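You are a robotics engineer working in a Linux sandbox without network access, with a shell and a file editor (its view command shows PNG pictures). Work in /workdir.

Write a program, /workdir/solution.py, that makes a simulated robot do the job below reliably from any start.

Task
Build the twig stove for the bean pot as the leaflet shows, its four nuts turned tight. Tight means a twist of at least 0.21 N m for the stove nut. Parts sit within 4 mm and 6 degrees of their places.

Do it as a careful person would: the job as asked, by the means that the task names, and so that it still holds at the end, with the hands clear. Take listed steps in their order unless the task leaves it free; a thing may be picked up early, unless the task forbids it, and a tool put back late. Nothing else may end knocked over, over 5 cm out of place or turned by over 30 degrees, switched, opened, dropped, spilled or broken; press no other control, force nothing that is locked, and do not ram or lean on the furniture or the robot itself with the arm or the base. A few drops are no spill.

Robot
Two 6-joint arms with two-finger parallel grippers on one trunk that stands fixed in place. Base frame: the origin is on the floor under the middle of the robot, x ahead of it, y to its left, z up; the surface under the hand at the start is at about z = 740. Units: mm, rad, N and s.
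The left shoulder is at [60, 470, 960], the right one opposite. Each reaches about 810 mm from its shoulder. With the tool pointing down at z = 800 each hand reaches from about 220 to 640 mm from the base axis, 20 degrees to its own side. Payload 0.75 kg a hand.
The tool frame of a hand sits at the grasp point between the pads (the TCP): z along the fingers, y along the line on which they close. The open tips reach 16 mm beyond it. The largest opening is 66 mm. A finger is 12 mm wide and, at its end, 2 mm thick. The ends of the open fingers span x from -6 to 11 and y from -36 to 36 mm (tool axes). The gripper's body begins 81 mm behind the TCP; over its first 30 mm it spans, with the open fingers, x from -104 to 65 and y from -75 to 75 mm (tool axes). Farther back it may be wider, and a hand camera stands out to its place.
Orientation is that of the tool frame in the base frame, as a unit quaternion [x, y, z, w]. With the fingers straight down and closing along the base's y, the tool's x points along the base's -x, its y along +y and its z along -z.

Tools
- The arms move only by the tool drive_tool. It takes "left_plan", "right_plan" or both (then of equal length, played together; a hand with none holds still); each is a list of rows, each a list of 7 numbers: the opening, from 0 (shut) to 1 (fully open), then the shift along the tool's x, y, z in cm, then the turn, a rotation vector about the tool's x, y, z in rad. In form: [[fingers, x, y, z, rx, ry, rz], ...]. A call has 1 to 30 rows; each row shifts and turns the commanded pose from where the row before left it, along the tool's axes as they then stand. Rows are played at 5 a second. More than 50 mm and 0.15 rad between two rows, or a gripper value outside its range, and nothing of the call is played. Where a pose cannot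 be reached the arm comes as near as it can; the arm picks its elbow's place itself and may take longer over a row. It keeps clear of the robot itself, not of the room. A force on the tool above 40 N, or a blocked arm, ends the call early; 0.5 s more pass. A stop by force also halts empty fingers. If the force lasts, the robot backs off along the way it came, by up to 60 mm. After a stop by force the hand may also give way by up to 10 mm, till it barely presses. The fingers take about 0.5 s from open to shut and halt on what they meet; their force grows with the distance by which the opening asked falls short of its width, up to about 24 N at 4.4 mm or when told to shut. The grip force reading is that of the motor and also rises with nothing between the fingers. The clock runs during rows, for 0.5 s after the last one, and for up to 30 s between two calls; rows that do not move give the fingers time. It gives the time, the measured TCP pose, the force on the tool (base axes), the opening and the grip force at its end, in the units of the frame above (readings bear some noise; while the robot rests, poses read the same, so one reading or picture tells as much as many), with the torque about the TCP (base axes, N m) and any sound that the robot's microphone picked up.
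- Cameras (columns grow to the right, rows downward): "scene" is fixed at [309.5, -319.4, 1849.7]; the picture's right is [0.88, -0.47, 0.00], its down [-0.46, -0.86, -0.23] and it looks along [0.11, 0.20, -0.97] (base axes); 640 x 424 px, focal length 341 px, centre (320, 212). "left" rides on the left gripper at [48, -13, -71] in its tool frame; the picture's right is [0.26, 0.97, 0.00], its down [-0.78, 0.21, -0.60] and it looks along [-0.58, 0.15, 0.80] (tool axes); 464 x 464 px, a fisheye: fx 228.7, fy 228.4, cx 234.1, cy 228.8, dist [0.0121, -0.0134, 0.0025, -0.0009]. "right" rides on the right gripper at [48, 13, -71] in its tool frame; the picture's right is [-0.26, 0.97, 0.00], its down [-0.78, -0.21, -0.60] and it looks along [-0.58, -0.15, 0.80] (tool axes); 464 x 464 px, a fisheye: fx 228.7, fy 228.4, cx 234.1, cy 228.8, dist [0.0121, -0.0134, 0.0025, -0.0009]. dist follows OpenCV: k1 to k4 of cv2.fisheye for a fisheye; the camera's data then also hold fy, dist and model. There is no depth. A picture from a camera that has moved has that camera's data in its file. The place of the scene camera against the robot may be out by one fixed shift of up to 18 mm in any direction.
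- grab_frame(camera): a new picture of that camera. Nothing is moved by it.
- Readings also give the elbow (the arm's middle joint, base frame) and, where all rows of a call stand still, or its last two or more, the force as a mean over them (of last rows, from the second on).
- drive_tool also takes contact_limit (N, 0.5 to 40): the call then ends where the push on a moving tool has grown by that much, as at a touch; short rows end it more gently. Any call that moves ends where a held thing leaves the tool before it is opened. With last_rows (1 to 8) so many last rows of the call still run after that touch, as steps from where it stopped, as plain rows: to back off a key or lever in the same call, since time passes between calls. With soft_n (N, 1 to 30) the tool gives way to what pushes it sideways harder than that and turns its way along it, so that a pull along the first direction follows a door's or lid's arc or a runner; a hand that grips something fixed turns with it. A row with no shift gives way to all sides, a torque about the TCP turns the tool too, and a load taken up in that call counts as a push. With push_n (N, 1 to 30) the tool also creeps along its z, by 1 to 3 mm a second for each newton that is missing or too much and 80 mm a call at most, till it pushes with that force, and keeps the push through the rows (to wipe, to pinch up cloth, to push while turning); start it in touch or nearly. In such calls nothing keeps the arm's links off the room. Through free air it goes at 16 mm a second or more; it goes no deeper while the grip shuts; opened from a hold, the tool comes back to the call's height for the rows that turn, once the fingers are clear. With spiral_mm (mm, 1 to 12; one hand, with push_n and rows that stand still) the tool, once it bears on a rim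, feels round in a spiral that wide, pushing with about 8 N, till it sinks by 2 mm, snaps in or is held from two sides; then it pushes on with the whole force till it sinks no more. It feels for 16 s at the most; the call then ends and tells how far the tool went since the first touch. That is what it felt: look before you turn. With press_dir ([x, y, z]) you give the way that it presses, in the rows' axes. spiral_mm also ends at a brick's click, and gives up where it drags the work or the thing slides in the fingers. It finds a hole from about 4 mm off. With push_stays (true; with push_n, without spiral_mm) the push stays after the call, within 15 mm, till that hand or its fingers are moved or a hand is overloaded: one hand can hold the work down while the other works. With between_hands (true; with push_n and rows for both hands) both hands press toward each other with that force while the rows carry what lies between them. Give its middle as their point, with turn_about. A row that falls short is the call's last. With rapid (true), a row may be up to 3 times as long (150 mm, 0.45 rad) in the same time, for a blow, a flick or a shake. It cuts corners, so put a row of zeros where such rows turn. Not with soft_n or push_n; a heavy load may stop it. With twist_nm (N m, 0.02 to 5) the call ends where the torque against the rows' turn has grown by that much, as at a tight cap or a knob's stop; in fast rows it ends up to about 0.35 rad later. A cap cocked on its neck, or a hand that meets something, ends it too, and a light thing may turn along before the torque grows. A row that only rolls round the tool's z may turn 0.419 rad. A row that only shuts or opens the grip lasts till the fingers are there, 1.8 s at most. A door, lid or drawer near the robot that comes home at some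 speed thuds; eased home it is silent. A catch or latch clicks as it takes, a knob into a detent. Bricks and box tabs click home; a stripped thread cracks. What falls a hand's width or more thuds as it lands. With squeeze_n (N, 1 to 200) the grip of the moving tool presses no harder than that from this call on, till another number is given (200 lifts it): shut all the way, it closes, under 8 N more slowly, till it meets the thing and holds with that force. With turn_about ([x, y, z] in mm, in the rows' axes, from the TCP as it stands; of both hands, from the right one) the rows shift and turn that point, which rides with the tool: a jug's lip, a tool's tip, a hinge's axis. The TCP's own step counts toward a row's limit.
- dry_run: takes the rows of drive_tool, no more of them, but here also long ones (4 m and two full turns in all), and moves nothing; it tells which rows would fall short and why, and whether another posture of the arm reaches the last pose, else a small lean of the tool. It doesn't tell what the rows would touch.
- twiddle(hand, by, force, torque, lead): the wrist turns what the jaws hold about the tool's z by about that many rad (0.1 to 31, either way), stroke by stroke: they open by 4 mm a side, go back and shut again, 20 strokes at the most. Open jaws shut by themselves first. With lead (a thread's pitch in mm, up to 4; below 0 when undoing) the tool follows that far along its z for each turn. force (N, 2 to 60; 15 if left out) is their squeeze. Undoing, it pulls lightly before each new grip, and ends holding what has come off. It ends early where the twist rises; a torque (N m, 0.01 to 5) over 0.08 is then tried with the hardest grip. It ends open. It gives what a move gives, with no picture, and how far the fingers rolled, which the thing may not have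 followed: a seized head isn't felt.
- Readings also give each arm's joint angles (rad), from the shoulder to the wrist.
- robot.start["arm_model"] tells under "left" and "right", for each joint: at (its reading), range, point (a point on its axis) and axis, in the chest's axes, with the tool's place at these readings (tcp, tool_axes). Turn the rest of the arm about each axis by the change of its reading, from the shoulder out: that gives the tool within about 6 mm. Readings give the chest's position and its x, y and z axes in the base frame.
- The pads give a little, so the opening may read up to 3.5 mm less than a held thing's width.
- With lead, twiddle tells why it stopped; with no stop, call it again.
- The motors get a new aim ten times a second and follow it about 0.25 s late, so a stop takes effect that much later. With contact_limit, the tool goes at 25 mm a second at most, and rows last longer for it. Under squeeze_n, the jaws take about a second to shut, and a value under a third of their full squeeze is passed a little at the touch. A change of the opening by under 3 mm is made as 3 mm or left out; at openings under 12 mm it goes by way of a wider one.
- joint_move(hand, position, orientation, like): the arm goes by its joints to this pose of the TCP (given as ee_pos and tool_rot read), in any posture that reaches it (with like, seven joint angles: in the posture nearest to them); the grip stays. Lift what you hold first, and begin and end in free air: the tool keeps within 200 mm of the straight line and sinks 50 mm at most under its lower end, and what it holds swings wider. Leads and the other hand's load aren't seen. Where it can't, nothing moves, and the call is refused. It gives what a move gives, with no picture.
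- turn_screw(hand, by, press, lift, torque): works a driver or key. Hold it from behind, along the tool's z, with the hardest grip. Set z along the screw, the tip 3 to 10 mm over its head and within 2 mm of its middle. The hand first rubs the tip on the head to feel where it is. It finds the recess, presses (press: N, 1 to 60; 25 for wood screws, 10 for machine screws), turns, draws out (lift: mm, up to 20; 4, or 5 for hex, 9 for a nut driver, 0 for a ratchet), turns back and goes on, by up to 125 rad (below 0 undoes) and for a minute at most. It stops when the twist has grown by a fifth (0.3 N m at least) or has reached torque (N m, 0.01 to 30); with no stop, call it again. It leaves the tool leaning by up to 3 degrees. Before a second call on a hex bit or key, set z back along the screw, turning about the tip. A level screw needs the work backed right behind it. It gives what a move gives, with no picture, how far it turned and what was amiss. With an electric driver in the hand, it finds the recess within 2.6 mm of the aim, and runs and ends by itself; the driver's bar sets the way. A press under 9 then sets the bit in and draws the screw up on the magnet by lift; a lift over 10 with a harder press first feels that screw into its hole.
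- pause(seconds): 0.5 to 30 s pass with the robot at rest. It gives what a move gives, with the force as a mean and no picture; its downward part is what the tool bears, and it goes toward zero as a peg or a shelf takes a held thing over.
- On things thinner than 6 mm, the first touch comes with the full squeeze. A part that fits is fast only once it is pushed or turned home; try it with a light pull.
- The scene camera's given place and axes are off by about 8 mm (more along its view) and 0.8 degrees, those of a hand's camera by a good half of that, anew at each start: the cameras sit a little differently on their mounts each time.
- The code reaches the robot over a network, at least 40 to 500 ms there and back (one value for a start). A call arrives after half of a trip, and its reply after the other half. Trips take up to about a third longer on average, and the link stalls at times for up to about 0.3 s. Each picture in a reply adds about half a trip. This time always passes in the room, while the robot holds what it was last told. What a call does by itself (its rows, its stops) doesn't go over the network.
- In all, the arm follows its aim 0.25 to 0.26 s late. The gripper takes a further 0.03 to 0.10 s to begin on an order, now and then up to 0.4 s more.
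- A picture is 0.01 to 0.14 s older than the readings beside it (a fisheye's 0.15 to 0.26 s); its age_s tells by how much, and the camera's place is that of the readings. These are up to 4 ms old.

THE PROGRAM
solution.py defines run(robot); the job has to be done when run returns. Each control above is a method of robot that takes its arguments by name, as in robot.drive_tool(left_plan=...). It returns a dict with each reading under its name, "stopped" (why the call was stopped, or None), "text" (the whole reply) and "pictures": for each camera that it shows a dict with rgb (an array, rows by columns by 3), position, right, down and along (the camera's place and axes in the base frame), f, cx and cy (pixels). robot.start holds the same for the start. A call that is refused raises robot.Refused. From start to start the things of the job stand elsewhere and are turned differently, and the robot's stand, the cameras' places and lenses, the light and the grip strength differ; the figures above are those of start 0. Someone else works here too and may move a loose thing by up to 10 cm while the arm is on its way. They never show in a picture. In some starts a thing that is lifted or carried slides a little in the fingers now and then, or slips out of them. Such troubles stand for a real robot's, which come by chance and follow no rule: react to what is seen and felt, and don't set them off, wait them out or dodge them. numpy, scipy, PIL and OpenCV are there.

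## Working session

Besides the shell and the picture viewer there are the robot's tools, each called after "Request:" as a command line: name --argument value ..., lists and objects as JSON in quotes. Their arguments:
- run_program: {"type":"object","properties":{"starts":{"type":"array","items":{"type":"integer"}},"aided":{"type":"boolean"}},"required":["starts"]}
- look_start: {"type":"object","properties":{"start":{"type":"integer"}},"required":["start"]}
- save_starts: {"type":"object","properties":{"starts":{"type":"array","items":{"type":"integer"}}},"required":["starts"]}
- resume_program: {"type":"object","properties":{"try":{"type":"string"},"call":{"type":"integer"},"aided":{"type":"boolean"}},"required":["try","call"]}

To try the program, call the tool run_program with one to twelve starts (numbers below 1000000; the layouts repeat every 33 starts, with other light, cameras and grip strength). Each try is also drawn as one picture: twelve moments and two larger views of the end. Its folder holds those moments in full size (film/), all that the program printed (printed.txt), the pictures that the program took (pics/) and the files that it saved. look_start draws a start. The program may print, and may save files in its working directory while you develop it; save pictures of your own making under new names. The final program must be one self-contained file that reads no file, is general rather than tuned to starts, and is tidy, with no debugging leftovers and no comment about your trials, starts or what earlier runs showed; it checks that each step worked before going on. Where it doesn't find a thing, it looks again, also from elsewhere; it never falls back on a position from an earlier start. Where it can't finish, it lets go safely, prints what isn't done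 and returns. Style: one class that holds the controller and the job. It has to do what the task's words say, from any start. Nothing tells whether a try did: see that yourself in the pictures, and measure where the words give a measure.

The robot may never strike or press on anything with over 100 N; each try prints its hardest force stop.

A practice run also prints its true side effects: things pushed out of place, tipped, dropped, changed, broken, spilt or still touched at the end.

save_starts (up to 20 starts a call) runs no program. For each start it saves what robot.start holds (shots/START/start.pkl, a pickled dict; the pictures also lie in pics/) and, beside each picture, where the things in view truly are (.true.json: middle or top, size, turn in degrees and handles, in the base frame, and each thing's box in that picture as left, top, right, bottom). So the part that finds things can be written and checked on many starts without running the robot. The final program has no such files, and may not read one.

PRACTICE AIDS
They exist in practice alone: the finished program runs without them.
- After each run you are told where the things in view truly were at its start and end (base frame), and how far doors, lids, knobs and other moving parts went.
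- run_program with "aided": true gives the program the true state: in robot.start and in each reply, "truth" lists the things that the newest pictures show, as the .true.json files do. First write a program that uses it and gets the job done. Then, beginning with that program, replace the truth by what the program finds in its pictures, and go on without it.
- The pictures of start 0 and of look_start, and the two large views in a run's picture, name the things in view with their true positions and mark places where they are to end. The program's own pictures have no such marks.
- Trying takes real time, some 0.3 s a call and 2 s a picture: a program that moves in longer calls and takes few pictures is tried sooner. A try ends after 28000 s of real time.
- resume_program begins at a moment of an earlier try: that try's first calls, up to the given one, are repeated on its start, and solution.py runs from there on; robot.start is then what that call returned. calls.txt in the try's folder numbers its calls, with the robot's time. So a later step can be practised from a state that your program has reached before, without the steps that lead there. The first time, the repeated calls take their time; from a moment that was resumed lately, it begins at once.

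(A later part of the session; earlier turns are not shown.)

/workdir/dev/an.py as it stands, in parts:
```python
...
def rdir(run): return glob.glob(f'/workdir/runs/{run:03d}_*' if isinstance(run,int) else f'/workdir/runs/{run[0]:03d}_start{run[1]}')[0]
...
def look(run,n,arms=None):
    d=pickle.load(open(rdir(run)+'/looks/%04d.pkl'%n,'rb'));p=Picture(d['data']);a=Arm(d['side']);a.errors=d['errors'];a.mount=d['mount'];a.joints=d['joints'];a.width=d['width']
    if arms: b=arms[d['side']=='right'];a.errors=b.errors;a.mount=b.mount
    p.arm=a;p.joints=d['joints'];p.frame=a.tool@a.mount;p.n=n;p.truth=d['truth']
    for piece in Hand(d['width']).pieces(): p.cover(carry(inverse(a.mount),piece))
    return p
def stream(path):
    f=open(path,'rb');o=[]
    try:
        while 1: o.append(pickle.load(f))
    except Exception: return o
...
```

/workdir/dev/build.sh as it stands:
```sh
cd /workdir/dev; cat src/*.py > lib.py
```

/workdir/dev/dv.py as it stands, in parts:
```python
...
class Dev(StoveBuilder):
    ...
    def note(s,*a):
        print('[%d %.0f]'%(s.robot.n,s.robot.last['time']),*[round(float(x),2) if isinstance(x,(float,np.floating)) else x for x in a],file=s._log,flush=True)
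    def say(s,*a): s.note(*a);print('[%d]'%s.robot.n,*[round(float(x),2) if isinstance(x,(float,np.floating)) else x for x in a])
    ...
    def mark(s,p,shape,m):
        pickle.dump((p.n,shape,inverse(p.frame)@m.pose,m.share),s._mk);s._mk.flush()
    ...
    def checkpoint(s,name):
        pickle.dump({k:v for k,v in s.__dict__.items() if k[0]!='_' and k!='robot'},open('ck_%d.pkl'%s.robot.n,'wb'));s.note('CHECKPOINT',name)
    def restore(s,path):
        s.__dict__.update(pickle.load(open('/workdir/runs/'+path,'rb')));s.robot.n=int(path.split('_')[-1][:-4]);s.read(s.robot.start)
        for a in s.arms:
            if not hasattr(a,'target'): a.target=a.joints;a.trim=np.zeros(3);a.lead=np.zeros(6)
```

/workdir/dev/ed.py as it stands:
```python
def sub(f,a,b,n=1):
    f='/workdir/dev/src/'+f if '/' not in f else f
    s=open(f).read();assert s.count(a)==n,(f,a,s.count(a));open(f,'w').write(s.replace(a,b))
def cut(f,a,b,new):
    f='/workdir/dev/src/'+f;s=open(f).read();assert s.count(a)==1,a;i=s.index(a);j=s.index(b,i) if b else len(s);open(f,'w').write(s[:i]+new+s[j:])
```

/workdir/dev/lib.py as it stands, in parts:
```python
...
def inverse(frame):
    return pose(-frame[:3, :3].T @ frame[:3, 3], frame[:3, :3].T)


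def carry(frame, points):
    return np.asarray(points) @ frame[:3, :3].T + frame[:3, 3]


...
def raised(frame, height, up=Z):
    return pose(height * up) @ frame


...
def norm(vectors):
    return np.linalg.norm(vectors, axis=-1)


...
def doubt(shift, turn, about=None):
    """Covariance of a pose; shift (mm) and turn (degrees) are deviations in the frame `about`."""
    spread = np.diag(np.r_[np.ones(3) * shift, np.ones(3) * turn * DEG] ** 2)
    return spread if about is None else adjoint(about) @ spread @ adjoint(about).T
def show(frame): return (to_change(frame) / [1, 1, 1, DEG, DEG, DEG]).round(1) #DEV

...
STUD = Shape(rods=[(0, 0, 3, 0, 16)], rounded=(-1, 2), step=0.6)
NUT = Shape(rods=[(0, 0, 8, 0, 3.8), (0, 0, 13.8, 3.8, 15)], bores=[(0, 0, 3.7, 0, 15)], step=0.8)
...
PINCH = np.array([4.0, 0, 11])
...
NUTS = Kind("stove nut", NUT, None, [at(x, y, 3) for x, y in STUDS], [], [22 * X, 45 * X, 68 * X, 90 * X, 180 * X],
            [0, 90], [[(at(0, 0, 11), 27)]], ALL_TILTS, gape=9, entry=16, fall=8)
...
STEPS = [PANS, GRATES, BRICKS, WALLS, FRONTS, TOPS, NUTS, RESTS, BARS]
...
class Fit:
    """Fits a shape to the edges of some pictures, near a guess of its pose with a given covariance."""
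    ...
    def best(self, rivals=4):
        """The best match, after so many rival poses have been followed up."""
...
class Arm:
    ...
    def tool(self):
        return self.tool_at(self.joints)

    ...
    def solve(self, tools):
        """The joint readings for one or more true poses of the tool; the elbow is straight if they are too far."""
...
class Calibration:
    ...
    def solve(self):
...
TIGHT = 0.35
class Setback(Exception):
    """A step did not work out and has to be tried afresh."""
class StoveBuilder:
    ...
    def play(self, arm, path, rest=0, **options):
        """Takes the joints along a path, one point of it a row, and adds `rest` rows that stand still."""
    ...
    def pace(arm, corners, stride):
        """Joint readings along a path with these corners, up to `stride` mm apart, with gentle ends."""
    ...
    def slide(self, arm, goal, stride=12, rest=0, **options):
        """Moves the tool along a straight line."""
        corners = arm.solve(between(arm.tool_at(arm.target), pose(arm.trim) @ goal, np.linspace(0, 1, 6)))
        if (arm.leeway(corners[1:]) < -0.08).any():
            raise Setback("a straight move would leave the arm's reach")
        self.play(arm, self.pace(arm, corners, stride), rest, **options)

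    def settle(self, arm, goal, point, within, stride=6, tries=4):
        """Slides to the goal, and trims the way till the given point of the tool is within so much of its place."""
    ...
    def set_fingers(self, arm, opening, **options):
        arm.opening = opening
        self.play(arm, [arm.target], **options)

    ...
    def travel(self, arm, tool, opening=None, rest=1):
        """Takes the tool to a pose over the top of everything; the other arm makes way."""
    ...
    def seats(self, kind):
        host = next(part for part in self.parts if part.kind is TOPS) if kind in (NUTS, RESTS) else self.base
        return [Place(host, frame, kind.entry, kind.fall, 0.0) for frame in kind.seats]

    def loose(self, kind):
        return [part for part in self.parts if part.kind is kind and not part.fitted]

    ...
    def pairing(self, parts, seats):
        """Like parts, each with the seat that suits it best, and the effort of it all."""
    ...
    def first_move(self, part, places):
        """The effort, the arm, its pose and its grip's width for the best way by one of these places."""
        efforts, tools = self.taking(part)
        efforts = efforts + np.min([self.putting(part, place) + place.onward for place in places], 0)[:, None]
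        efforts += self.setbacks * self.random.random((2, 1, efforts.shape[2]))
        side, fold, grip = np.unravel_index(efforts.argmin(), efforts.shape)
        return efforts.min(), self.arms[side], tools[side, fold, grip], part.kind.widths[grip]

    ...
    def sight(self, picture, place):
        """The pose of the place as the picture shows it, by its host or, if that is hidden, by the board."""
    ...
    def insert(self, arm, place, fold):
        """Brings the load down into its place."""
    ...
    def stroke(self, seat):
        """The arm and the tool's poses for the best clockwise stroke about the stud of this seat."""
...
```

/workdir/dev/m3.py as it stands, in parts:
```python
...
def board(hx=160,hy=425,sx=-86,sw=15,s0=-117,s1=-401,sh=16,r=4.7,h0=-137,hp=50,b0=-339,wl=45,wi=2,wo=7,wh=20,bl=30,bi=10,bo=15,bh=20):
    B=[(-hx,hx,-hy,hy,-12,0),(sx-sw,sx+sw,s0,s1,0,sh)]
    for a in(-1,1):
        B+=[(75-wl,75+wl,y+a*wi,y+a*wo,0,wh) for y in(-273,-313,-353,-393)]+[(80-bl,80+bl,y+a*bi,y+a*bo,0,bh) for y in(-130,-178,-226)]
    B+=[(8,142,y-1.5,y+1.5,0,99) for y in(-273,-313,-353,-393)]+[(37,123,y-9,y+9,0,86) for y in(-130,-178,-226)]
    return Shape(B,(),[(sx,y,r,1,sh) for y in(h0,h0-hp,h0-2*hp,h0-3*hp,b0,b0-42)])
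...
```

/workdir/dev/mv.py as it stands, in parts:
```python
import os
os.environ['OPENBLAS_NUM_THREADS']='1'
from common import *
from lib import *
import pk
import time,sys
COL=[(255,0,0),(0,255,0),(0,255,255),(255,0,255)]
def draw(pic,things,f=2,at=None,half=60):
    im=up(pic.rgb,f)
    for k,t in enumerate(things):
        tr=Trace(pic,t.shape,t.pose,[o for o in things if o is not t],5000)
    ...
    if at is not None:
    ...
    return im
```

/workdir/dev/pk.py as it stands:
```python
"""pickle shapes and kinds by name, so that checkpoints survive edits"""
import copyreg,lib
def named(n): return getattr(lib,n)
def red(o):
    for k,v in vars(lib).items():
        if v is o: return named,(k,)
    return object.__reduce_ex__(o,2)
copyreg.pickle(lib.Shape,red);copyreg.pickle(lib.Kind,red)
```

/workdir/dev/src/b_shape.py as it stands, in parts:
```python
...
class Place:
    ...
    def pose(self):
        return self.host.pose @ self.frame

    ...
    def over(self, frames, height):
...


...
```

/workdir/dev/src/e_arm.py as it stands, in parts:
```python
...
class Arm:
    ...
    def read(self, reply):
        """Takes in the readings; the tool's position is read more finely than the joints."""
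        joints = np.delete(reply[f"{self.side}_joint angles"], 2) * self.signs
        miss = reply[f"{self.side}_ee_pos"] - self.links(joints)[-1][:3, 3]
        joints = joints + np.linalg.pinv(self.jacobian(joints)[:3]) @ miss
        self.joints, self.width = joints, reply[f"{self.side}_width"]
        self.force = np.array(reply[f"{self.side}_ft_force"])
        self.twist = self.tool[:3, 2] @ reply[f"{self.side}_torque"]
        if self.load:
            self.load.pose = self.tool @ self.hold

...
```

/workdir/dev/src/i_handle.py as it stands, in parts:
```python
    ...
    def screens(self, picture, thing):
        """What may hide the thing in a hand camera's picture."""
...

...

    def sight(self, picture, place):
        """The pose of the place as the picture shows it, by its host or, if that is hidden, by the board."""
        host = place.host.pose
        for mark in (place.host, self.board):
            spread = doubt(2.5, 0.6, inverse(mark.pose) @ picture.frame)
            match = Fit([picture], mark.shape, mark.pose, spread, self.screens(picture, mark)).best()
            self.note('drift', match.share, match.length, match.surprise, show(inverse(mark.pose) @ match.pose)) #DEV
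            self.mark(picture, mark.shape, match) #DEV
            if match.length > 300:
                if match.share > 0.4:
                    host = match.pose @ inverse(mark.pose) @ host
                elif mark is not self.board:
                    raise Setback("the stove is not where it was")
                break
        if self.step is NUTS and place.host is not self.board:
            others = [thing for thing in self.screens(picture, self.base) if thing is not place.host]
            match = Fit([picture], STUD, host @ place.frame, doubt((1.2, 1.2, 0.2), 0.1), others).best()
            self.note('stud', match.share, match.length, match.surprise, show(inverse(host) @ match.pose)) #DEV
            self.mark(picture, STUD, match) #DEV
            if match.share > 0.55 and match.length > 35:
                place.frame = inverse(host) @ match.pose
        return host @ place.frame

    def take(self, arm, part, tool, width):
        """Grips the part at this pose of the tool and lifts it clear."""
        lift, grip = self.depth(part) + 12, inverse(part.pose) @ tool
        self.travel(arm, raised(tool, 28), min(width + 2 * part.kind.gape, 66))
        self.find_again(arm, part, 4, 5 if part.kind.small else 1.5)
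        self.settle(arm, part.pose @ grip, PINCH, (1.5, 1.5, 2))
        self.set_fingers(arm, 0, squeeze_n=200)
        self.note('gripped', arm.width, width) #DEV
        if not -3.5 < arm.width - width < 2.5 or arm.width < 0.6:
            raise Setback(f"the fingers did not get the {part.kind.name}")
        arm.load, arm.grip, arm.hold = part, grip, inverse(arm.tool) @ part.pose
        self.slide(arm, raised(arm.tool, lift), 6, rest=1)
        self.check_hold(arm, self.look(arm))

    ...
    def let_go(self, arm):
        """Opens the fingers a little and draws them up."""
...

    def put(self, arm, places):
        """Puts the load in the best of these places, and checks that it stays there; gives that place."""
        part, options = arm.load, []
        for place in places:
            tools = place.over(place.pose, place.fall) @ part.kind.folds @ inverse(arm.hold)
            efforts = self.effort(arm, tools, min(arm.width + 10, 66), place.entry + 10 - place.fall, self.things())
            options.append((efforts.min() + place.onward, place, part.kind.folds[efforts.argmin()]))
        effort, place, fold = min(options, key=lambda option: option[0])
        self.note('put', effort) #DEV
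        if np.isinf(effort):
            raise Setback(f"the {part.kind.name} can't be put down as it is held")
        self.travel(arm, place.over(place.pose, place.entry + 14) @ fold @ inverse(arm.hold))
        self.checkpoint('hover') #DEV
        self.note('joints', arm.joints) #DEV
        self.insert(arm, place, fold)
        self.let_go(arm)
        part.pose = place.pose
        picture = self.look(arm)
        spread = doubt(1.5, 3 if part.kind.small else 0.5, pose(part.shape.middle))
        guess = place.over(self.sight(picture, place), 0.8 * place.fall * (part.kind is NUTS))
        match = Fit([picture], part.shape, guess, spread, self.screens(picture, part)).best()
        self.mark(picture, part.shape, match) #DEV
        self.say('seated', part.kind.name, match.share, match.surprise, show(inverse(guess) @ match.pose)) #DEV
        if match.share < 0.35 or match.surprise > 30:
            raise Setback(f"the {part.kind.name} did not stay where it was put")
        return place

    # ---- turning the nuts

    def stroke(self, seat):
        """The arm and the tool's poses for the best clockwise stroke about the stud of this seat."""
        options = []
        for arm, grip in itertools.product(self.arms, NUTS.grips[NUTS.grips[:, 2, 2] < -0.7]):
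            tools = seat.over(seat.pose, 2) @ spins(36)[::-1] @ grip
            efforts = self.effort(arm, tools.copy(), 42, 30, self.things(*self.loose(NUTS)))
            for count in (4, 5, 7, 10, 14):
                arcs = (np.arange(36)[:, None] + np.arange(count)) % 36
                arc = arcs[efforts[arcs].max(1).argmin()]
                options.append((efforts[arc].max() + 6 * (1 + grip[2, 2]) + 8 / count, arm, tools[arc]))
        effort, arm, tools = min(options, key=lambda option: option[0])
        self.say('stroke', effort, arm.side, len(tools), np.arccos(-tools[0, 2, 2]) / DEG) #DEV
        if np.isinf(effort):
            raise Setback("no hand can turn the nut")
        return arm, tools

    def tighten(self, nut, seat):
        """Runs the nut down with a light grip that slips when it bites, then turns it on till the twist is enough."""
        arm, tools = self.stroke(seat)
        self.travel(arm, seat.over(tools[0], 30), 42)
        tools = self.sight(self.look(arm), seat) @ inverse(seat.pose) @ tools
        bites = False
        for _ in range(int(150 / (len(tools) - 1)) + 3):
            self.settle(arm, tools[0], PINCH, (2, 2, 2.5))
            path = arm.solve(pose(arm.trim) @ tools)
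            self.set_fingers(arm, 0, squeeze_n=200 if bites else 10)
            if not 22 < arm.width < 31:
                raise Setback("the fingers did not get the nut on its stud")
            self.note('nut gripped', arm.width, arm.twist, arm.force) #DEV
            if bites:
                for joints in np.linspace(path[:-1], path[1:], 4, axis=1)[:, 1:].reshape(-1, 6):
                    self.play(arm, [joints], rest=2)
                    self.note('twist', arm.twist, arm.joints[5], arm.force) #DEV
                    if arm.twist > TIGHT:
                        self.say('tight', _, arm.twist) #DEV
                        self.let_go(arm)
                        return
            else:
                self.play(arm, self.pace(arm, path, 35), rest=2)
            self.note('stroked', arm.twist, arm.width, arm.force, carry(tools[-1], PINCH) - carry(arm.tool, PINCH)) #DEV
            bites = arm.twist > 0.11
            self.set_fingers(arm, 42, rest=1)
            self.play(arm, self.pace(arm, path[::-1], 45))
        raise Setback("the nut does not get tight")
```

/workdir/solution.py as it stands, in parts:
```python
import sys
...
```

View /workdir/view/a.png

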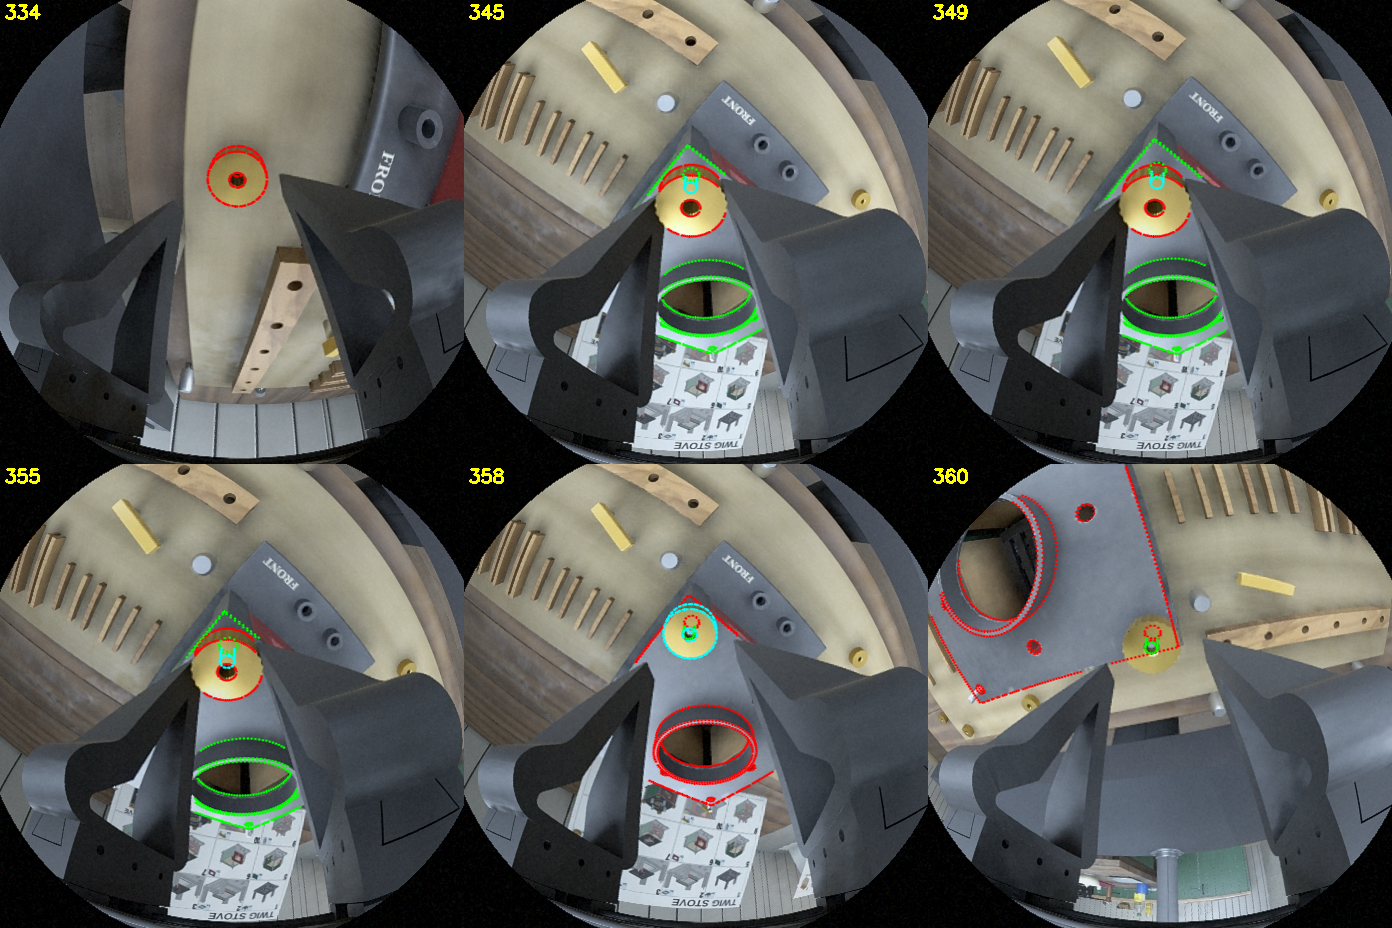

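```bash
cd /workdir/runs; grep -l twiddle */calls.txt; ls 033_start36 | head -30; for d in $(grep -l twiddle */calls.txt); do d=$(dirname $d); echo == $d; ls $d | head -20; cut -c1-330 $d/printed.txt | tail -40; done | tail -110
```

```text
016_start6/calls.txt
calls.txt
ck_312.pkl
ck_332.pkl
ck_344.pkl
ck_358.pkl
film
film.png
log.txt
looks
marks.pkl
moves.pkl
pics
printed.txt
replies.pkl
solution.py
== 016_start6
calls.txt
ck_99.pkl
film
film.png
log.txt
looks
moves.pkl
pics
printed.txt
replies.pkl
solution.py
[93] start left [308.85 -39.38 916.65] lead [-0.51 -2.37  9.33] F [-4.1  8.7 -1.7] w 26.7 22.8
[93]    nut-stud [-0.11 -0.91  3.47] q6 -0.33 tq [-0.1, -0.14, 0.0] 
[94] 4 left [309.25 -39.21 910.96] lead [-1.43 -1.51  7.17] F [ 3.3 -7.6  5.4] w 26.7 23.4
[94]    nut-stud [ 0.29 -0.72 -2.23] q6 -0.33 tq [0.16, 0.07, -0.03] 
[96] 8 left [309.56 -39.13 909.27] lead [-1.73 -2.57 22.09] F [  9.8 -16.6  -0.9] w 26.7 22.9
[96]    nut-stud [ 0.64 -0.63 -3.91] q6 -0.33 tq [0.1, 0.19, -0.01] 
[98] 12 left [309.56 -39.2  907.5 ] lead [-3.32 -3.41 19.24] F [  8.3 -16.    1.2] w 26.7 22.6
[98]    nut-stud [ 0.61 -0.88 -5.68] q6 -0.33 tq [0.18, -0.03, -0.03] 
[100] tw left [309.19 -38.7  900.92] lead [-2.92 -3.91 25.94] F [-3.8  6.1 -3.8] w 27.1 13.4
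[100]    nut-stud [ -1.4    0.14 -12.27] q6 3.02 tq [-0.23, -0.1, 0.03] fingers rolled: 4.608 / strokes: 6 / stopped: the arm has no room for the strokes
[103] tw left [308.98 -39.26 896.14] lead [-2.72 -3.41 30.64] F [0.1 1.4 0.5] w 42.2 0.1
[103]    nut-stud [ -1.66  -0.9  -17.04] q6 2.62 tq [0.01, 0.03, -0.02] fingers rolled: 4.171 / strokes: 7
[106] tw left [309.19 -39.57 895.24] lead [-2.92 -3.11 31.54] F [ 2.  -2.7  1.7] w 26.1 13.8
[106]    nut-stud [ -1.4   -1.23 -17.94] q6 2.61 tq [0.07, 0.1, 0.06] fingers rolled: 0.942 / strokes: 3 / stopped: the arm has no room for the strokes
[109] tw left [308.6  -38.5  893.86] lead [-2.32 -4.21 32.94] F [-3.8  7.5  0.6] w 26.1 13.4
[109]    nut-stud [ -2.02   0.23 -19.32] q6 3.04 tq [-0.26, -0.09, 0.06] fingers rolled: 0.401 / strokes: 3 / stopped: the arm has no room for the strokes
```

View /workdir/runs/033_start36/film.png

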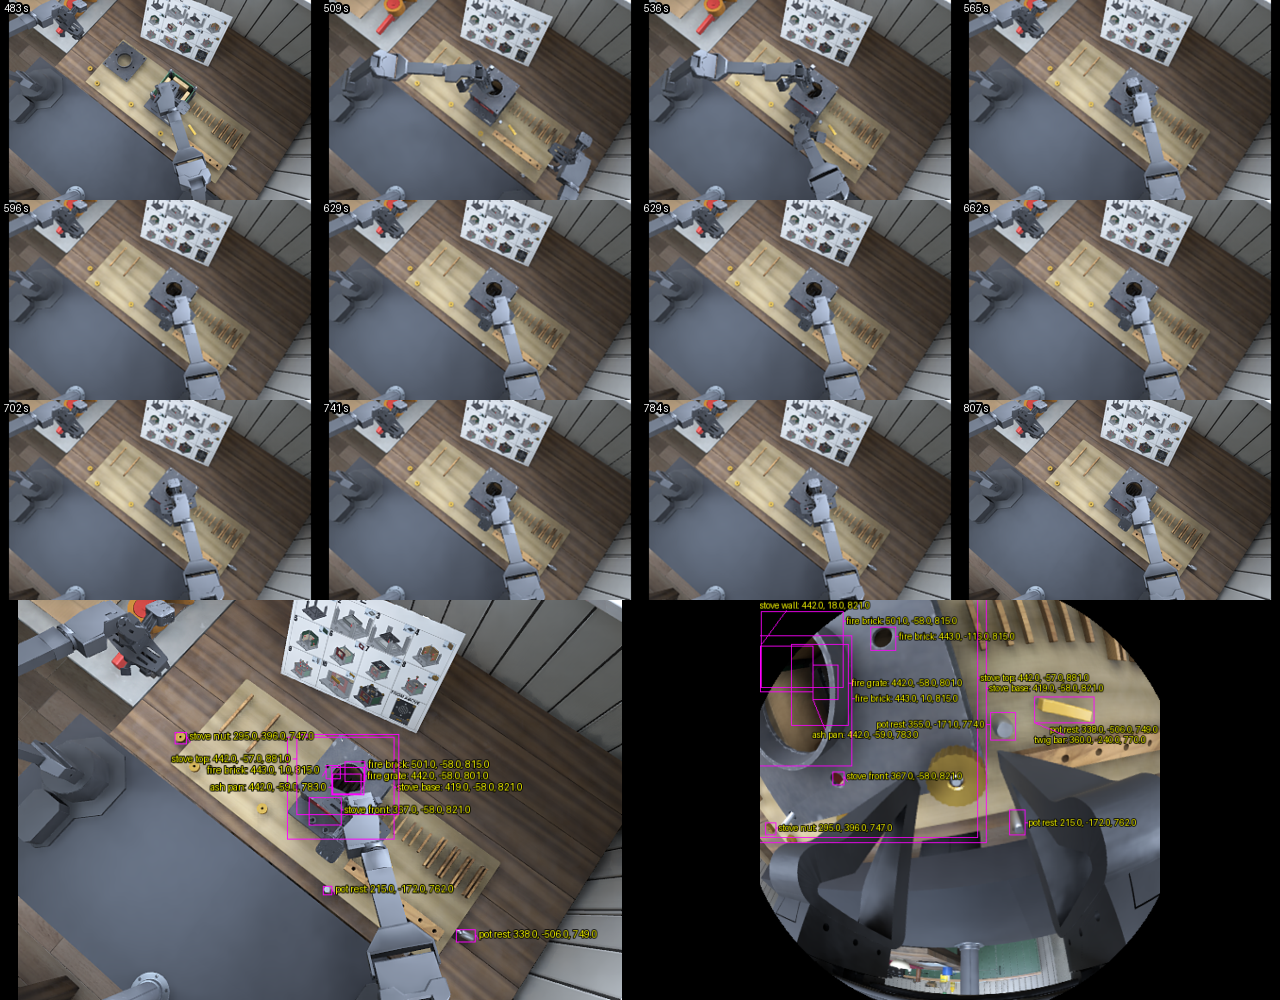

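```bash
cd /workdir/runs; ls -d 01[5-9]*| head; cat 016_start6/solution.py | tail -32; for d in 017* 018*; do echo == $d; tail -32 $d/solution.py; cut -c1-200 $d/printed.txt | head -50; done
```

```text
015_start6
016_start6
017_start6
018_start6
019_start37
import sys
sys.path.insert(0,'/workdir/dev')
from t1 import *
def run(robot):
    b=Dev(robot);b.restore('015_start6/ck_90.pkl');L,R=b.arms;h=b.h
    S=carry(b.B.pose,(-75,75,139))
    goto(b,R,pose(S+[0,-75,10],rotation(Z*75*DEG)@DOWN@rotation(-Y*45*DEG)@rotation(Z*2.9)),1000);b.look(R)
    def s(n): st(b,L,n);b.say('   nut-stud',(L.tool@h)[:3,3]-S,'q6',L.joints[5],'tq',b.robot.last['left_torque'],extra(b.robot.last))
    s('start');g=L.tool
    for z in(4,8,12):
        b.slide(L,raised(g,-z),2,2);s(z);b.look(R)
    b.checkpoint('touch')
    for i in range(4):
        b.read(b.robot.twiddle(hand='left',by=6.3 if i<2 else 31,lead=1.0,force=15,torque=.25));s('tw');b.look(R);b.look(L)
== 017_start6
import sys
sys.path.insert(0,'/workdir/dev')
from t1 import *
def run(robot):
    b=Dev(robot);b.restore('016_start6/ck_99.pkl');L,R=b.arms;h=b.h
    S=carry(b.B.pose,(-75,75,139));N=Th(Shape(rods=[(0,0,13.5,5,15)],bores=[(0,0,3.5,0,15)],step=1),pose(S-[0,0,5]))
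    def s(n): b.say(n,'tool-S',L.tool[:3,3]-S,'tilt',L.tool[:2,2]*57,'q6',L.joints[5],L.command[5],'tq',b.robot.last['left_torque'][2],'w',L.width,extra(b.robot.last))
    def roll(to,step=.4,**k):
        d=to-L.command[5];n=int(np.ceil(abs(d)/step))
        r=b.robot.drive_tool(left_plan=[[L.opening/66,0,0,0,0,0,d/n]]*n,**k);L.command=L.command+[0,0,0,0,0,d];b.read(r)
        if r['stopped']: L.command=L.joints
        return r
    b.set_fingers(L,40);s('open');see(b,L,N,doubt((2,2,3),(2,2,.1)));b.look(R);b.say('nut',N.pose[:3,3]-S)
    for i in range(9):
        roll(-2.6)
        g=L.tool;g=pose(N.pose[:3,3]+[0,0,20.5],rotation(np.cross(g[:3,2],-Z))@g[:3,:3]);b.settle(L,g,within=(.7,.7,1.2));s('ready')
        b.set_fingers(L,0);s('shut');r=roll(2.6,.25,twist_nm=.15);s('rolled')
        if r['stopped']:
            for k in range(8): roll(L.command[5]+.03);s('more')
        b.set_fingers(L,40);see(b,L,N,doubt((1,1,3),(1,1,.1)));b.look(R);b.say('nut',N.pose[:3,3]-S)
        if r['stopped']: break
    b.checkpoint('x');b.say('ck')
[100] open tool-S [-2.71 -1.51 16.02] tilt [-0.24 -0.57] q6 -0.33 -0.32 tq 0.01 w 39.9 
[101] see 0.85 374 [-2.35  0.31 -2.06 -0.43  0.38  0.  ]
[102] nut [-2.35  0.31 -7.06]
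[109] ready tool-S [-3.46 -0.24 16.34] tilt [ 0.01 -0.14] q6 -2.59 -2.59 tq 0.04 w 39.9 
[110] shut tool-S [-0.42  0.6  16.1 ] tilt [-0.1  -0.19] q6 -2.58 -2.59 tq -0.04 w 26.7 
[111] rolled tool-S [-0.92 -0.49 14.98] tilt [-0.07 -0.25] q6 2.59 2.6 tq 0.02 w 26.1 
[113] see 0.7 374 [ 3.18 -1.57 -1.88  0.37 -0.39  0.  ]
[114] nut [ 0.82 -1.27 -8.95]
[121] ready tool-S [ 0.44  0.69 10.47] tilt [-0.2   0.52] q6 -2.59 -2.59 tq -0.01 w 39.9 
[122] shut tool-S [-4.97 -0.83 12.18] tilt [-0.35  0.59] q6 -2.59 -2.59 tq -0.01 w 26.1 
[123] rolled tool-S [-1.83  3.71 12.57] tilt [-0.87  1.25] q6 0.25 0.25 tq -0.03 w 26.1 stopped in row 14 (left hand): the torque grew by the amount asked; the commanded pose is now the measured one
[124] more tool-S [-1.73  3.81 12.57] tilt [-0.86  1.24] q6 0.26 0.28 tq 0.04 w 26.1 
[125] more tool-S [-1.73  3.81 12.56] tilt [-0.89  1.22] q6 0.29 0.31 tq 0.15 w 26.1 
[126] more tool-S [-1.53  3.61 12.55] tilt [-0.84  1.13] q6 0.31 0.34 tq 0.16 w 26.1 
[127] more tool-S [-1.54  3.62 12.56] tilt [-0.88  1.21] q6 0.33 0.37 tq 0.21 w 26.1 
[128] more tool-S [-1.53  3.59 12.45] tilt [-0.81  1.06] q6 0.36 0.4 tq 0.28 w 26.1 
[129] more tool-S [-1.35  3.53 12.44] tilt [-0.97  1.17] q6 0.38 0.43 tq 0.33 w 26.1 
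[130] more tool-S [-1.44  3.61 12.53] tilt [-0.93  1.08] q6 0.4 0.46 tq 0.39 w 26.1 
[131] more tool-S [-1.54  3.7  12.54] tilt [-0.92  1.07] q6 0.42 0.49 tq 0.5 w 26.1 
[133] see 0.74 376 [-2.5   6.15 -0.69 -0.04  0.35  0.  ]
[134] nut [-1.68  4.88 -9.65]
[134] ck
== 018_start6
import sys
sys.path.insert(0,'/workdir/dev')
from t1 import *
def run(robot):
    b=Dev(robot);b.restore('015_start6/ck_90.pkl');L,R=b.arms
    goto(b,L,pose((300,20,1010),rotation(-Z*1.3)@DOWN),940);R.opening=66
    goto(b,R,pose((300,-70,1040),rotation(Z*70*DEG)@DOWN@rotation(-Y*100*DEG)),1000);b.look(R)
    jgo(b,R,pose((300,-45,1020),rotation(Z*70*DEG)@DOWN@rotation(-Y*100*DEG)));b.look(R)
    park(b,L)
    for T in (grip((328,-413,815),-20,0),grip((300,-400,812),60,0),grip((262,-376,815),80,0),grip((347,-548,800),-80,0),grip((335,-548,800),-10,20),grip((335,-560,800),40,20),
              grip((250,-215,815),80,35),grip((300,-260,825),90,30),grip((370,-235,825),60,25)):
        print(R.leeway(R.solve(T)))
        try: goto(b,R,T,930);b.look(R)
        except Setback as e: print(e)
0.4313301337651992
0.35665190700011973
0.26250692591835856
0.4023961363247795
-0.08554490011215207
a straight move would leave the arm's reach
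0.2861966045409308
0.10681313252505498
0.3305399314421685
0.11274732606034166
```

```bash
cd /workdir/dev; cat > /tmp/e.py <<'E'
from an import *
for r in stream(rdir(33)+'/replies.pkl'):
    if 'right_ft_force' in r[3] and r[0]>360 and r[3]['right_width']<30 and r[0]<405: print(r[0],r[3]['right_width'],r[3]['right_finger_force'],r[3]['right_torque'],r[3]['right_joint angles'][-1],r[3]['right_ee_pos'])
E
python - < /tmp/e.py; cat > ../solution.py <<'E'
import sys
sys.path.insert(0,'/workdir/dev')
from dv import *
def run(robot):
    b=Dev(robot);b.restore('033_start36/ck_358.pkl')
    a=b.right;nut=min(b.loose(NUTS),key=lambda p:norm(p.middle-a.tool[:3,3]));seat=min(b.seats(NUTS),key=lambda s:norm(s.pose[:3,3]-nut.middle))
    b.step=None
    arm,tools=b.stroke(seat)
    def st(n): b.say(n,a.width,b.robot.last['right_finger_force'],'tw',a.twist,'q6',a.joints[5]-a.command[5],'z',a.tool[2,3]-tools[0][2,3])
    def see():
        pic=b.look(a);S=b.sight(pic,seat);m=Fit([pic],NUT,raised(S,4),doubt((1.5,1.5,3),2),[]).best();b.mark(pic,NUT,m);b.say('nut',m.share,show(inverse(S)@m.pose));return S
    b.travel(arm, seat.over(tools[0], 30), 42)
    tools=see()@inverse(seat.pose)@tools
    for i,sq in enumerate((10,10,10,10,10,14,18)):
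        b.settle(arm, tools[0], PINCH, (2, 2, 2.5));see()
        path = arm.solve(pose(arm.trim) @ tools)
        b.set_fingers(arm, 0, squeeze_n=sq);st('shut')
        b.play(arm, b.pace(arm, path, 35), rest=2);st('turned')
        b.set_fingers(arm, 42, rest=1)
        b.play(arm, b.pace(arm, path[::-1], 45))
    for i in range(3):
        b.settle(arm, tools[0], PINCH, (2, 2, 2.5));see()
        path = arm.solve(pose(arm.trim) @ tools)
        b.set_fingers(arm, 0, squeeze_n=200);st('shut')
        for q in np.linspace(path[0],path[3],10):
            b.play(a,[q],rest=2);st('step')
            if abs(a.twist)>.35: break
        b.set_fingers(arm, 42, rest=1)
    see()
E
```

```text
363 26.9 8.7 [0.16, -0.04, -0.02] -2.285 [366.5, -135.4, 897.2]
364 26.2 9.5 [0.04, 0.12, 0.01] -0.031 [368.9, -133.7, 896.6]
368 27.5 8.8 [0.18, -0.07, -0.03] -2.286 [366.6, -135.2, 897.0]
369 26.4 9.9 [0.15, 0.02, 0.03] -0.028 [370.7, -131.6, 897.1]
374 27.5 9.2 [0.1, -0.16, 0.03] -2.283 [365.5, -135.3, 898.7]
375 27.5 8.9 [0.09, 0.0, -0.02] -0.023 [370.0, -132.4, 898.2]
379 26.6 8.7 [0.02, -0.14, -0.03] -2.281 [364.2, -134.9, 897.4]
380 26.4 8.5 [0.18, -0.02, 0.02] -0.021 [370.5, -131.8, 897.4]
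384 27.5 8.8 [-0.2, 0.08, 0.01] -2.279 [365.7, -135.0, 897.7]
385 27.5 8.5 [-0.03, 0.2, 0.02] -0.016 [370.3, -131.8, 897.8]
389 26.4 9.3 [-0.29, 0.1, 0.01] -2.283 [366.0, -135.1, 897.9]
390 26.4 9.4 [0.02, -0.11, 0.06] -0.026 [369.5, -132.8, 897.5]
394 27.5 7.5 [-0.2, 0.04, 0.07] -2.283 [364.5, -134.9, 897.8]
395 27.5 8.7 [0.06, 0.05, 0.03] -0.021 [370.4, -132.1, 898.3]
399 26.6 8.3 [-0.08, 0.01, 0.01] -2.278 [366.2, -134.7, 898.1]
400 26.4 8.3 [0.01, -0.08, 0.03] -0.024 [370.4, -132.0, 897.9]
404 27.5 8.4 [-0.06, 0.0, 0.01] -2.279 [366.6, -134.8, 897.7]
```

Request:
resume_program --try "033_start36" --call 358 --aided true

```text
start 36: the program ran to its end; ended at 764 s after 95 calls; force stops 0; side effects: none; picture: runs/034_start36/film.png
truly, at the start (base frame, mm): stove base middle [419.0, -58.0, 821.0], turned -90.0 degrees; ash pan middle [477.0, 107.0, 763.0], turned -90.0 degrees; fire grate middle [352.0, 107.0, 766.0], turned -90.0 degrees; fire brick middle [462.0, -188.0, 795.0], turned 0.0 degrees; fire brick middle [462.0, -236.0, 795.0], turned 0.0 degrees; fire brick middle [462.0, -284.0, 795.0], turned 0.0 degrees; stove wall middle [457.0, -451.0, 801.0], turned 0.0 degrees; stove wall middle [457.0, -411.0, 801.0], turned 0.0 degrees; stove wall middle [457.0, -371.0, 801.0], turned 0.0 degrees; stove front middle [457.0, -331.0, 801.0], turned 0.0 degrees; stove top middle [442.0, 270.0, 771.0], turned -90.0 degrees; pot rest middle [355.0, -171.0, 774.0], turned 176.0 degrees; pot rest middle [338.0, -506.0, 749.0], turned -170.0 degrees; pot rest middle [215.0, -172.0, 762.0], turned 117.0 degrees; pot rest middle [215.0, -409.0, 762.0], turned 107.0 degrees; twig bar middle [360.0, -240.0, 770.0], turned -109.0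 degrees
truly, at the end (base frame, mm): stove base middle [419.0, -58.0, 821.0], turned -90.0 degrees; ash pan middle [442.0, -59.0, 783.0], turned -90.0 degrees; fire grate middle [442.0, -58.0, 801.0], turned -90.0 degrees; fire brick middle [501.0, -59.0, 815.0], turned 90.0 degrees; fire brick middle [443.0, 1.0, 815.0], turned 180.0 degrees; fire brick middle [442.0, -117.0, 815.0], turned 0.0 degrees; stove wall middle [442.0, 17.0, 821.0], turned -180.0 degrees; stove wall middle [442.0, -133.0, 821.0], turned 180.0 degrees; stove front middle [367.0, -58.0, 821.0], turned -90.0 degrees; stove top middle [442.0, -58.0, 881.0], turned -180.0 degrees; pot rest middle [355.0, -171.0, 774.0], turned 176.0 degrees; pot rest middle [338.0, -506.0, 749.0], turned -170.0 degrees; pot rest middle [215.0, -172.0, 762.0], turned 117.0 degrees; pot rest middle [215.0, -409.0, 762.0], turned 107.0 degrees; twig bar middle [360.0, -240.0, 770.0], turned -109.0 degrees; stove nut middle [295.0, 396.0, 747.0], turned 34.0 degrees
0.37
[369] nut 0.72 [ 0.1 -0.2  5.8  0.6  0.1  0. ]
[370] shut 27.4 9.2 tw 0.07 q6 -0.0 z -1.05
[371] turned 26.4 8.2 tw -0.04 q6 -0.01 z 0.65
[375] nut 0.72 [ 0.2 -0.3  5.6  0.6 -0.4  0. ]
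[376] shut 27.5 8.6 tw -0.03 q6 -0.0 z 0.85
[377] turned 27.5 8.6 tw 0.02 q6 -0.01 z 1.14
[381] nut 0.72 [ 0.  -0.2  5.   1.2  0.2  0. ]
[382] shut 26.9 8.0 tw 0.01 q6 0.0 z 0.45
[383] turned 26.4 9.4 tw 0.02 q6 0.0 z 1.35
[387] nut 0.71 [ 0.  -0.3  4.7  0.6  0.2  0. ]
[388] shut 27.5 9.1 tw 0.04 q6 -0.0 z 1.25
[389] turned 27.5 9.2 tw -0.01 q6 -0.0 z 1.44
[393] nut 0.7 [ 0.1 -0.4  4.3 -0.3  0.1 -0.2]
[394] shut 26.9 12.0 tw 0.01 q6 0.0 z 0.44
[395] turned 26.2 12.2 tw 0.01 q6 -0.0 z 0.46
[399] nut 0.71 [ 0.1 -0.2  4.   0.5  0.1 -0. ]
[400] shut 27.2 16.3 tw 0.01 q6 0.01 z 1.05
[401] turned 27.2 16.1 tw 0.01 q6 -0.0 z 1.35
[405] nut 0.72 [ 0.2 -0.3  3.7  0.5  0.1 -0.1]
[406] shut 26.4 32.7 tw -0.0 q6 0.0 z 1.45
[407] step 26.4 33.1 tw 0.01 q6 0.0 z 1.45
[408] step 25.9 33.2 tw -0.03 q6 -0.0 z 1.15
[409] step 25.9 33.0 tw -0.05 q6 -0.0 z 1.15
[410] step 25.9 32.7 tw -0.06 q6 -0.0 z 1.15
[411] step 25.9 33.5 tw -0.1 q6 -0.0 z 1.35
[412] step 25.9 33.1 tw -0.05 q6 -0.01 z 1.44
[413] step 25.9 33.0 tw -0.06 q6 -0.01 z 1.35
[414] step 25.9 33.5 tw -0.04 q6 -0.0 z 1.24
[415] step 25.9 32.7 tw -0.04 q6 -0.01 z 1.24
[416] step 25.9 33.3 tw -0.04 q6 -0.01 z 1.24
[422] nut 0.69 [ 0.2 -0.3  3.7  0.5 -0.2 -0.1]
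[423] shut 26.2 32.6 tw 0.05 q6 0.0 z -1.15
[424] step 26.2 33.1 tw 0.04 q6 0.0 z -1.15
[425] step 26.2 33.5 tw 0.03 q6 -0.0 z -1.15
[426] step 26.1 33.2 tw -0.03 q6 -0.0 z -1.06
[427] step 26.1 32.8 tw 0.02 q6 -0.0 z -1.06
[428] step 26.1 33.2 tw -0.04 q6 -0.0 z -1.16
[429] step 26.1 32.6 tw -0.04 q6 -0.01 z -1.17
[430] step 25.9 33.2 tw -0.01 q6 0.01 z -1.27
[431] step 25.9 33.3 tw -0.01 q6 -0.0 z -1.27
[432] step 25.9 32.9 tw -0.0 q6 -0.0 z -1.37
[433] step 25.9 32.8 tw -0.04 q6 -0.01 z -1.37
[440] nut 0.7 [-0.  -0.2  3.5 -0.1  0.4 -0.1]
[441] shut 26.7 33.4 tw 0.01 q6 0.0 z 1.55
[442] step 26.7 32.8 tw -0.04 q6 -0.0 z 1.57
[443] step 26.7 32.7 tw -0.1 q6 -0.01 z 1.57
[444] step 26.6 32.5 tw -0.05 q6 -0.0 z 1.57
[445] step 26.6 33.2 tw -0.04 q6 -0.01 z 1.57
[446] step 26.6 32.4 tw 0.02 q6 -0.01 z 1.67
[447] step 26.6 32.8 tw -0.08 q6 -0.0 z 1.67
[448] step 26.6 32.8 tw -0.07 q6 -0.01 z 1.66
[449] step 26.6 32.6 tw -0.03 q6 -0.0 z 1.66
[450] step 26.6 32.8 tw -0.09 q6 -0.01 z 1.86
[451] step 26.6 32.6 tw -0.06 q6 -0.01 z 1.86
[453] nut 0.73 [ 0.  -0.   2.7  0.9 -0.   0. ]
```

```bash
cd /workdir/dev; cat > /tmp/e.py <<'E'
from ed import sub,cut
sub('e_arm.py','self.twist = self.tool[:3, 2]','self.twist = -self.tool[:3, 2]')
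cut('i_handle.py','    def sight(self','    def take(self','''    def sight(self, picture, place):
        """The pose of the place as the picture shows it, by its host or, if that is hidden, by the board."""
        for mark in (place.host, self.board):
            spread = doubt(2.5, 0.6, inverse(mark.pose) @ picture.frame)
            match = Fit([picture], mark.shape, mark.pose, spread, self.screens(picture, mark)).best()
            self.note('drift', match.share, match.length, match.surprise, show(inverse(mark.pose) @ match.pose)) #DEV
            self.mark(picture, mark.shape, match) #DEV
            if match.length > 300 and match.share > 0.4:
                return match.pose @ inverse(mark.pose) @ place.pose
            if match.length > 300 and mark is not self.board:
                raise Setback("the stove is not where it was")
        return place.pose

    def find_stud(self, arm, seat):
        """Sets a nut's seat right by its stud, on which the top has some play."""
        picture = self.look(arm)
        frame = self.sight(picture, seat)
        match = Fit([picture], STUD, frame, doubt((1.2, 1.2, 0.1), 0.05), [arm.load]).best()
        self.note('stud', match.share, match.length, match.surprise, show(inverse(frame) @ match.pose)) #DEV
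        self.mark(picture, STUD, match) #DEV
        if match.share > 0.5:
            seat.frame = seat.frame @ inverse(frame) @ match.pose

    def inspect(self, arm, part, place):
        """Checks that the part is in its place; gives the place's pose as the arm sees it, and the part's offset."""
        picture, play = self.look(arm), 3.5 * (part.kind is NUTS)
        frame = self.sight(picture, place)
        spread = doubt((1.5, 1.5, 1.5 + play / 2), 3 if part.kind.small else 0.5, pose(part.shape.middle))
        match = Fit([picture], part.shape, frame @ pose(play * Z), spread, self.screens(picture, part)).best()
        self.mark(picture, part.shape, match) #DEV
        self.say('seated', part.kind.name, match.share, match.surprise, show(inverse(frame) @ match.pose)) #DEV
        if match.share < 0.4 or match.surprise > 20:
            raise Setback(f"the {part.kind.name} is not where it was put")
        return frame, carry(inverse(frame), match.pose[:3, 3])

''')
cut('i_handle.py','        self.travel(arm, place.over(place.pose, place.entry + 14)','    # ---- turning the nuts','''        tool = place.over(place.pose, place.entry + 14) @ fold @ inverse(arm.hold)
        if part.kind is NUTS and place.host is not self.board:
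            self.travel(arm, place.over(tool, 8) @ pose(-22 * X))
            self.find_stud(arm, place)
            self.slide(arm, tool, rest=1)
        else:
            self.travel(arm, tool)
        self.checkpoint('hover') #DEV
        self.note('joints', arm.joints) #DEV
        self.insert(arm, place, fold)
        self.let_go(arm)
        part.pose = place.pose
        self.inspect(arm, part, place)
        return place

''')
sub('i_handle.py','for count in (4, 5, 7, 10, 14):','for count in (4, 5, 7, 10, 14, 20, 29):')
cut('i_handle.py','    def tighten(self',None,'''    def tighten(self, nut, seat):
        """Runs the nut down with a light grip that slips when it bites, then turns it on till the twist is enough."""
        arm, tools = self.stroke(seat)
        self.travel(arm, seat.over(tools[0], 30), 42)
        frame, offset = self.inspect(arm, nut, seat)
        tools = frame @ pose(offset * [1, 1, 0]) @ inverse(seat.pose) @ tools
        stride, bites = 100 / (1 + 3 * norm(tools[0, :2, 2])), False
        for _ in range(int(36 * (max(offset[2], 0) + 3) / (len(tools) - 1))):
            self.settle(arm, tools[0], PINCH, (2, 2, 2.5))
            path = arm.solve(pose(arm.trim) @ tools)
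            self.set_fingers(arm, 0, squeeze_n=200 if bites else 10)
            if not 22 < arm.width < 31:
                raise Setback("the fingers did not get the nut on its stud")
            self.note('nut gripped', arm.width, arm.twist, arm.force) #DEV
            if bites:
                for joints in np.linspace(path[:-1], path[1:], 4, axis=1)[:5, 1:].reshape(-1, 6):
                    self.play(arm, [joints], rest=2)
                    self.note('twist', arm.twist, arm.joints[5], arm.force) #DEV
                    if arm.twist > TIGHT:
                        self.say('tight', _, arm.twist) #DEV
                        self.let_go(arm)
                        self.inspect(arm, nut, seat)
                        return
                path = path[:6]
            else:
                self.play(arm, self.pace(arm, path, stride), rest=2, rapid=True)
            self.note('stroked', arm.twist, arm.width, arm.force, carry(tools[-1], PINCH) - carry(arm.tool, PINCH)) #DEV
            bites = arm.twist > 0.11
            self.set_fingers(arm, 42)
            self.play(arm, self.pace(arm, path[::-1], 1.2 * stride), rapid=True)
        raise Setback("the nut does not get tight")

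''')
E
python - < /tmp/e.py; sh build.sh; cat > ../solution.py <<'E'
import sys
sys.path.insert(0,'/workdir/dev')
from dv import *
def run(robot):
    b=Dev(robot);b.restore('033_start36/ck_332.pkl')
    for k in STEPS[6:]:
        b.step=k
        for p,s in b.pairing(b.loose(k),b.seats(k))[0]:
            c,a,t,w=b.first_move(p,[s]);b.say(k.name,c,a.side)
            b.take(a,p,t,w);b.put(a,[s]);b.checkpoint('put '+k.name)
            if k is NUTS: b.tighten(p,s)
            p.fitted=True;b.checkpoint('fitted')
E
```

```text
(no output)
```

Request:
resume_program --try "033_start36" --call 332 --aided true

```text
start 36: the program crashed; ended at 2336 s after 898 calls; force stops 0; side effects: none; picture: runs/035_start36/film.png
truly, at the start (base frame, mm): stove base middle [419.0, -58.0, 821.0], turned -90.0 degrees; ash pan middle [477.0, 107.0, 763.0], turned -90.0 degrees; fire grate middle [352.0, 107.0, 766.0], turned -90.0 degrees; fire brick middle [462.0, -188.0, 795.0], turned 0.0 degrees; fire brick middle [462.0, -236.0, 795.0], turned 0.0 degrees; fire brick middle [462.0, -284.0, 795.0], turned 0.0 degrees; stove wall middle [457.0, -451.0, 801.0], turned 0.0 degrees; stove wall middle [457.0, -411.0, 801.0], turned 0.0 degrees; stove wall middle [457.0, -371.0, 801.0], turned 0.0 degrees; stove front middle [457.0, -331.0, 801.0], turned 0.0 degrees; stove top middle [442.0, 270.0, 771.0], turned -90.0 degrees; pot rest middle [355.0, -171.0, 774.0], turned 176.0 degrees; pot rest middle [338.0, -506.0, 749.0], turned -170.0 degrees; pot rest middle [215.0, -172.0, 762.0], turned 117.0 degrees; pot rest middle [215.0, -409.0, 762.0], turned 107.0 degrees; twig bar middle [360.0, -240.0, 770.0], turned -109.0 degrees
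truly, at the end (base frame, mm): stove base middle [418.0, -56.0, 821.0], turned -90.0 degrees; ash pan middle [441.0, -58.0, 783.0], turned -90.0 degrees; fire grate middle [441.0, -57.0, 801.0], turned -90.0 degrees; fire brick middle [500.0, -57.0, 815.0], turned 90.0 degrees; fire brick middle [442.0, 2.0, 815.0], turned -180.0 degrees; fire brick middle [442.0, -115.0, 815.0], turned 0.0 degrees; stove wall middle [516.0, -55.0, 821.0], turned -90.0 degrees; stove wall middle [442.0, -131.0, 821.0], turned -180.0 degrees; stove front middle [366.0, -57.0, 821.0], turned -90.0 degrees; stove top middle [441.0, -56.0, 881.0], turned -180.0 degrees; pot rest middle [355.0, -170.0, 774.0], turned 176.0 degrees; pot rest middle [338.0, -506.0, 749.0], turned -170.0 degrees; pot rest middle [215.0, -172.0, 762.0], turned 117.0 degrees; pot rest middle [215.0, -409.0, 762.0], turned 107.0 degrees; twig bar middle [360.0, -239.0, 770.0], turned -109.0 degrees; stove nut middle [366.0, 18.0, 882.0], turned 42.0 degrees
[332] stove nut 0.19 right
[356] inserted stove nut 0 6.52 2.94
[359] seated stove nut 0.84 4.08 [ 2.6 -0.2  6.9 -0.1 -0.4 -0.1]
[359] stroke 0.31 right 29 0.08
[361] seated stove nut 0.74 4.58 [2.8 0.5 5.3 2.4 0.4 0.2]
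[411] tight 8 0.38
[414] seated stove nut 0.84 5.1 [ 2.7  0.3 -0.   0.5  1.2  0.1]
[414] stove nut 0.64 left
[432] inserted stove nut 0 8.41 0.66
[435] seated stove nut 0.78 1.97 [-1.   1.2  6.2  1.4  1.6 -0.3]
[435] stroke 0.43 left 29 0.08
[438] seated stove nut 0.74 1.61 [-0.6  1.   5.7  0.3  0.4  2.2]
[496] tight 9 0.39
[499] seated stove nut 0.83 2.46 [-1.   1.1 -0.   1.   2.1 -0.1]
[499] stove nut 0.37 right
[524] inserted stove nut 0 5.79 2.04
[527] seated stove nut 0.75 2.05 [-1.6 -0.9  5.4 -1.4 -0.  -0.9]
[527] stroke 1.85 right 7 20.04
[530] seated stove nut 0.72 2.28 [-1.5 -0.8  5.8  0.2 -1.2  0.3]
[782] tight 44 0.41
[785] seated stove nut 0.88 1.55 [-0.8  0.1  0.8  1.8 -1.1 -0. ]
[785] stove nut 1.15 left
[808] inserted stove nut 0 7.61 0.75
[811] seated stove nut 0.79 3.03 [ 1.1 -0.8  5.4 -1.  -4.5  0. ]
[811] stroke 3.75 left 5 40.07
[814] seated stove nut 0.8 0.86 [ 0.4 -0.1  6.1 -0.2 -1.3  0.3]
Traceback (most recent call last):
  File "solution.py", line 11, in run
    if k is NUTS: b.tighten(p,s)
                  ~~~~~~~~~^^^^^
  File "/workdir/dev/lib.py", line 1701, in tighten
    raise Setback("the nut does not get tight")
lib.Setback: the nut does not get tight
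```

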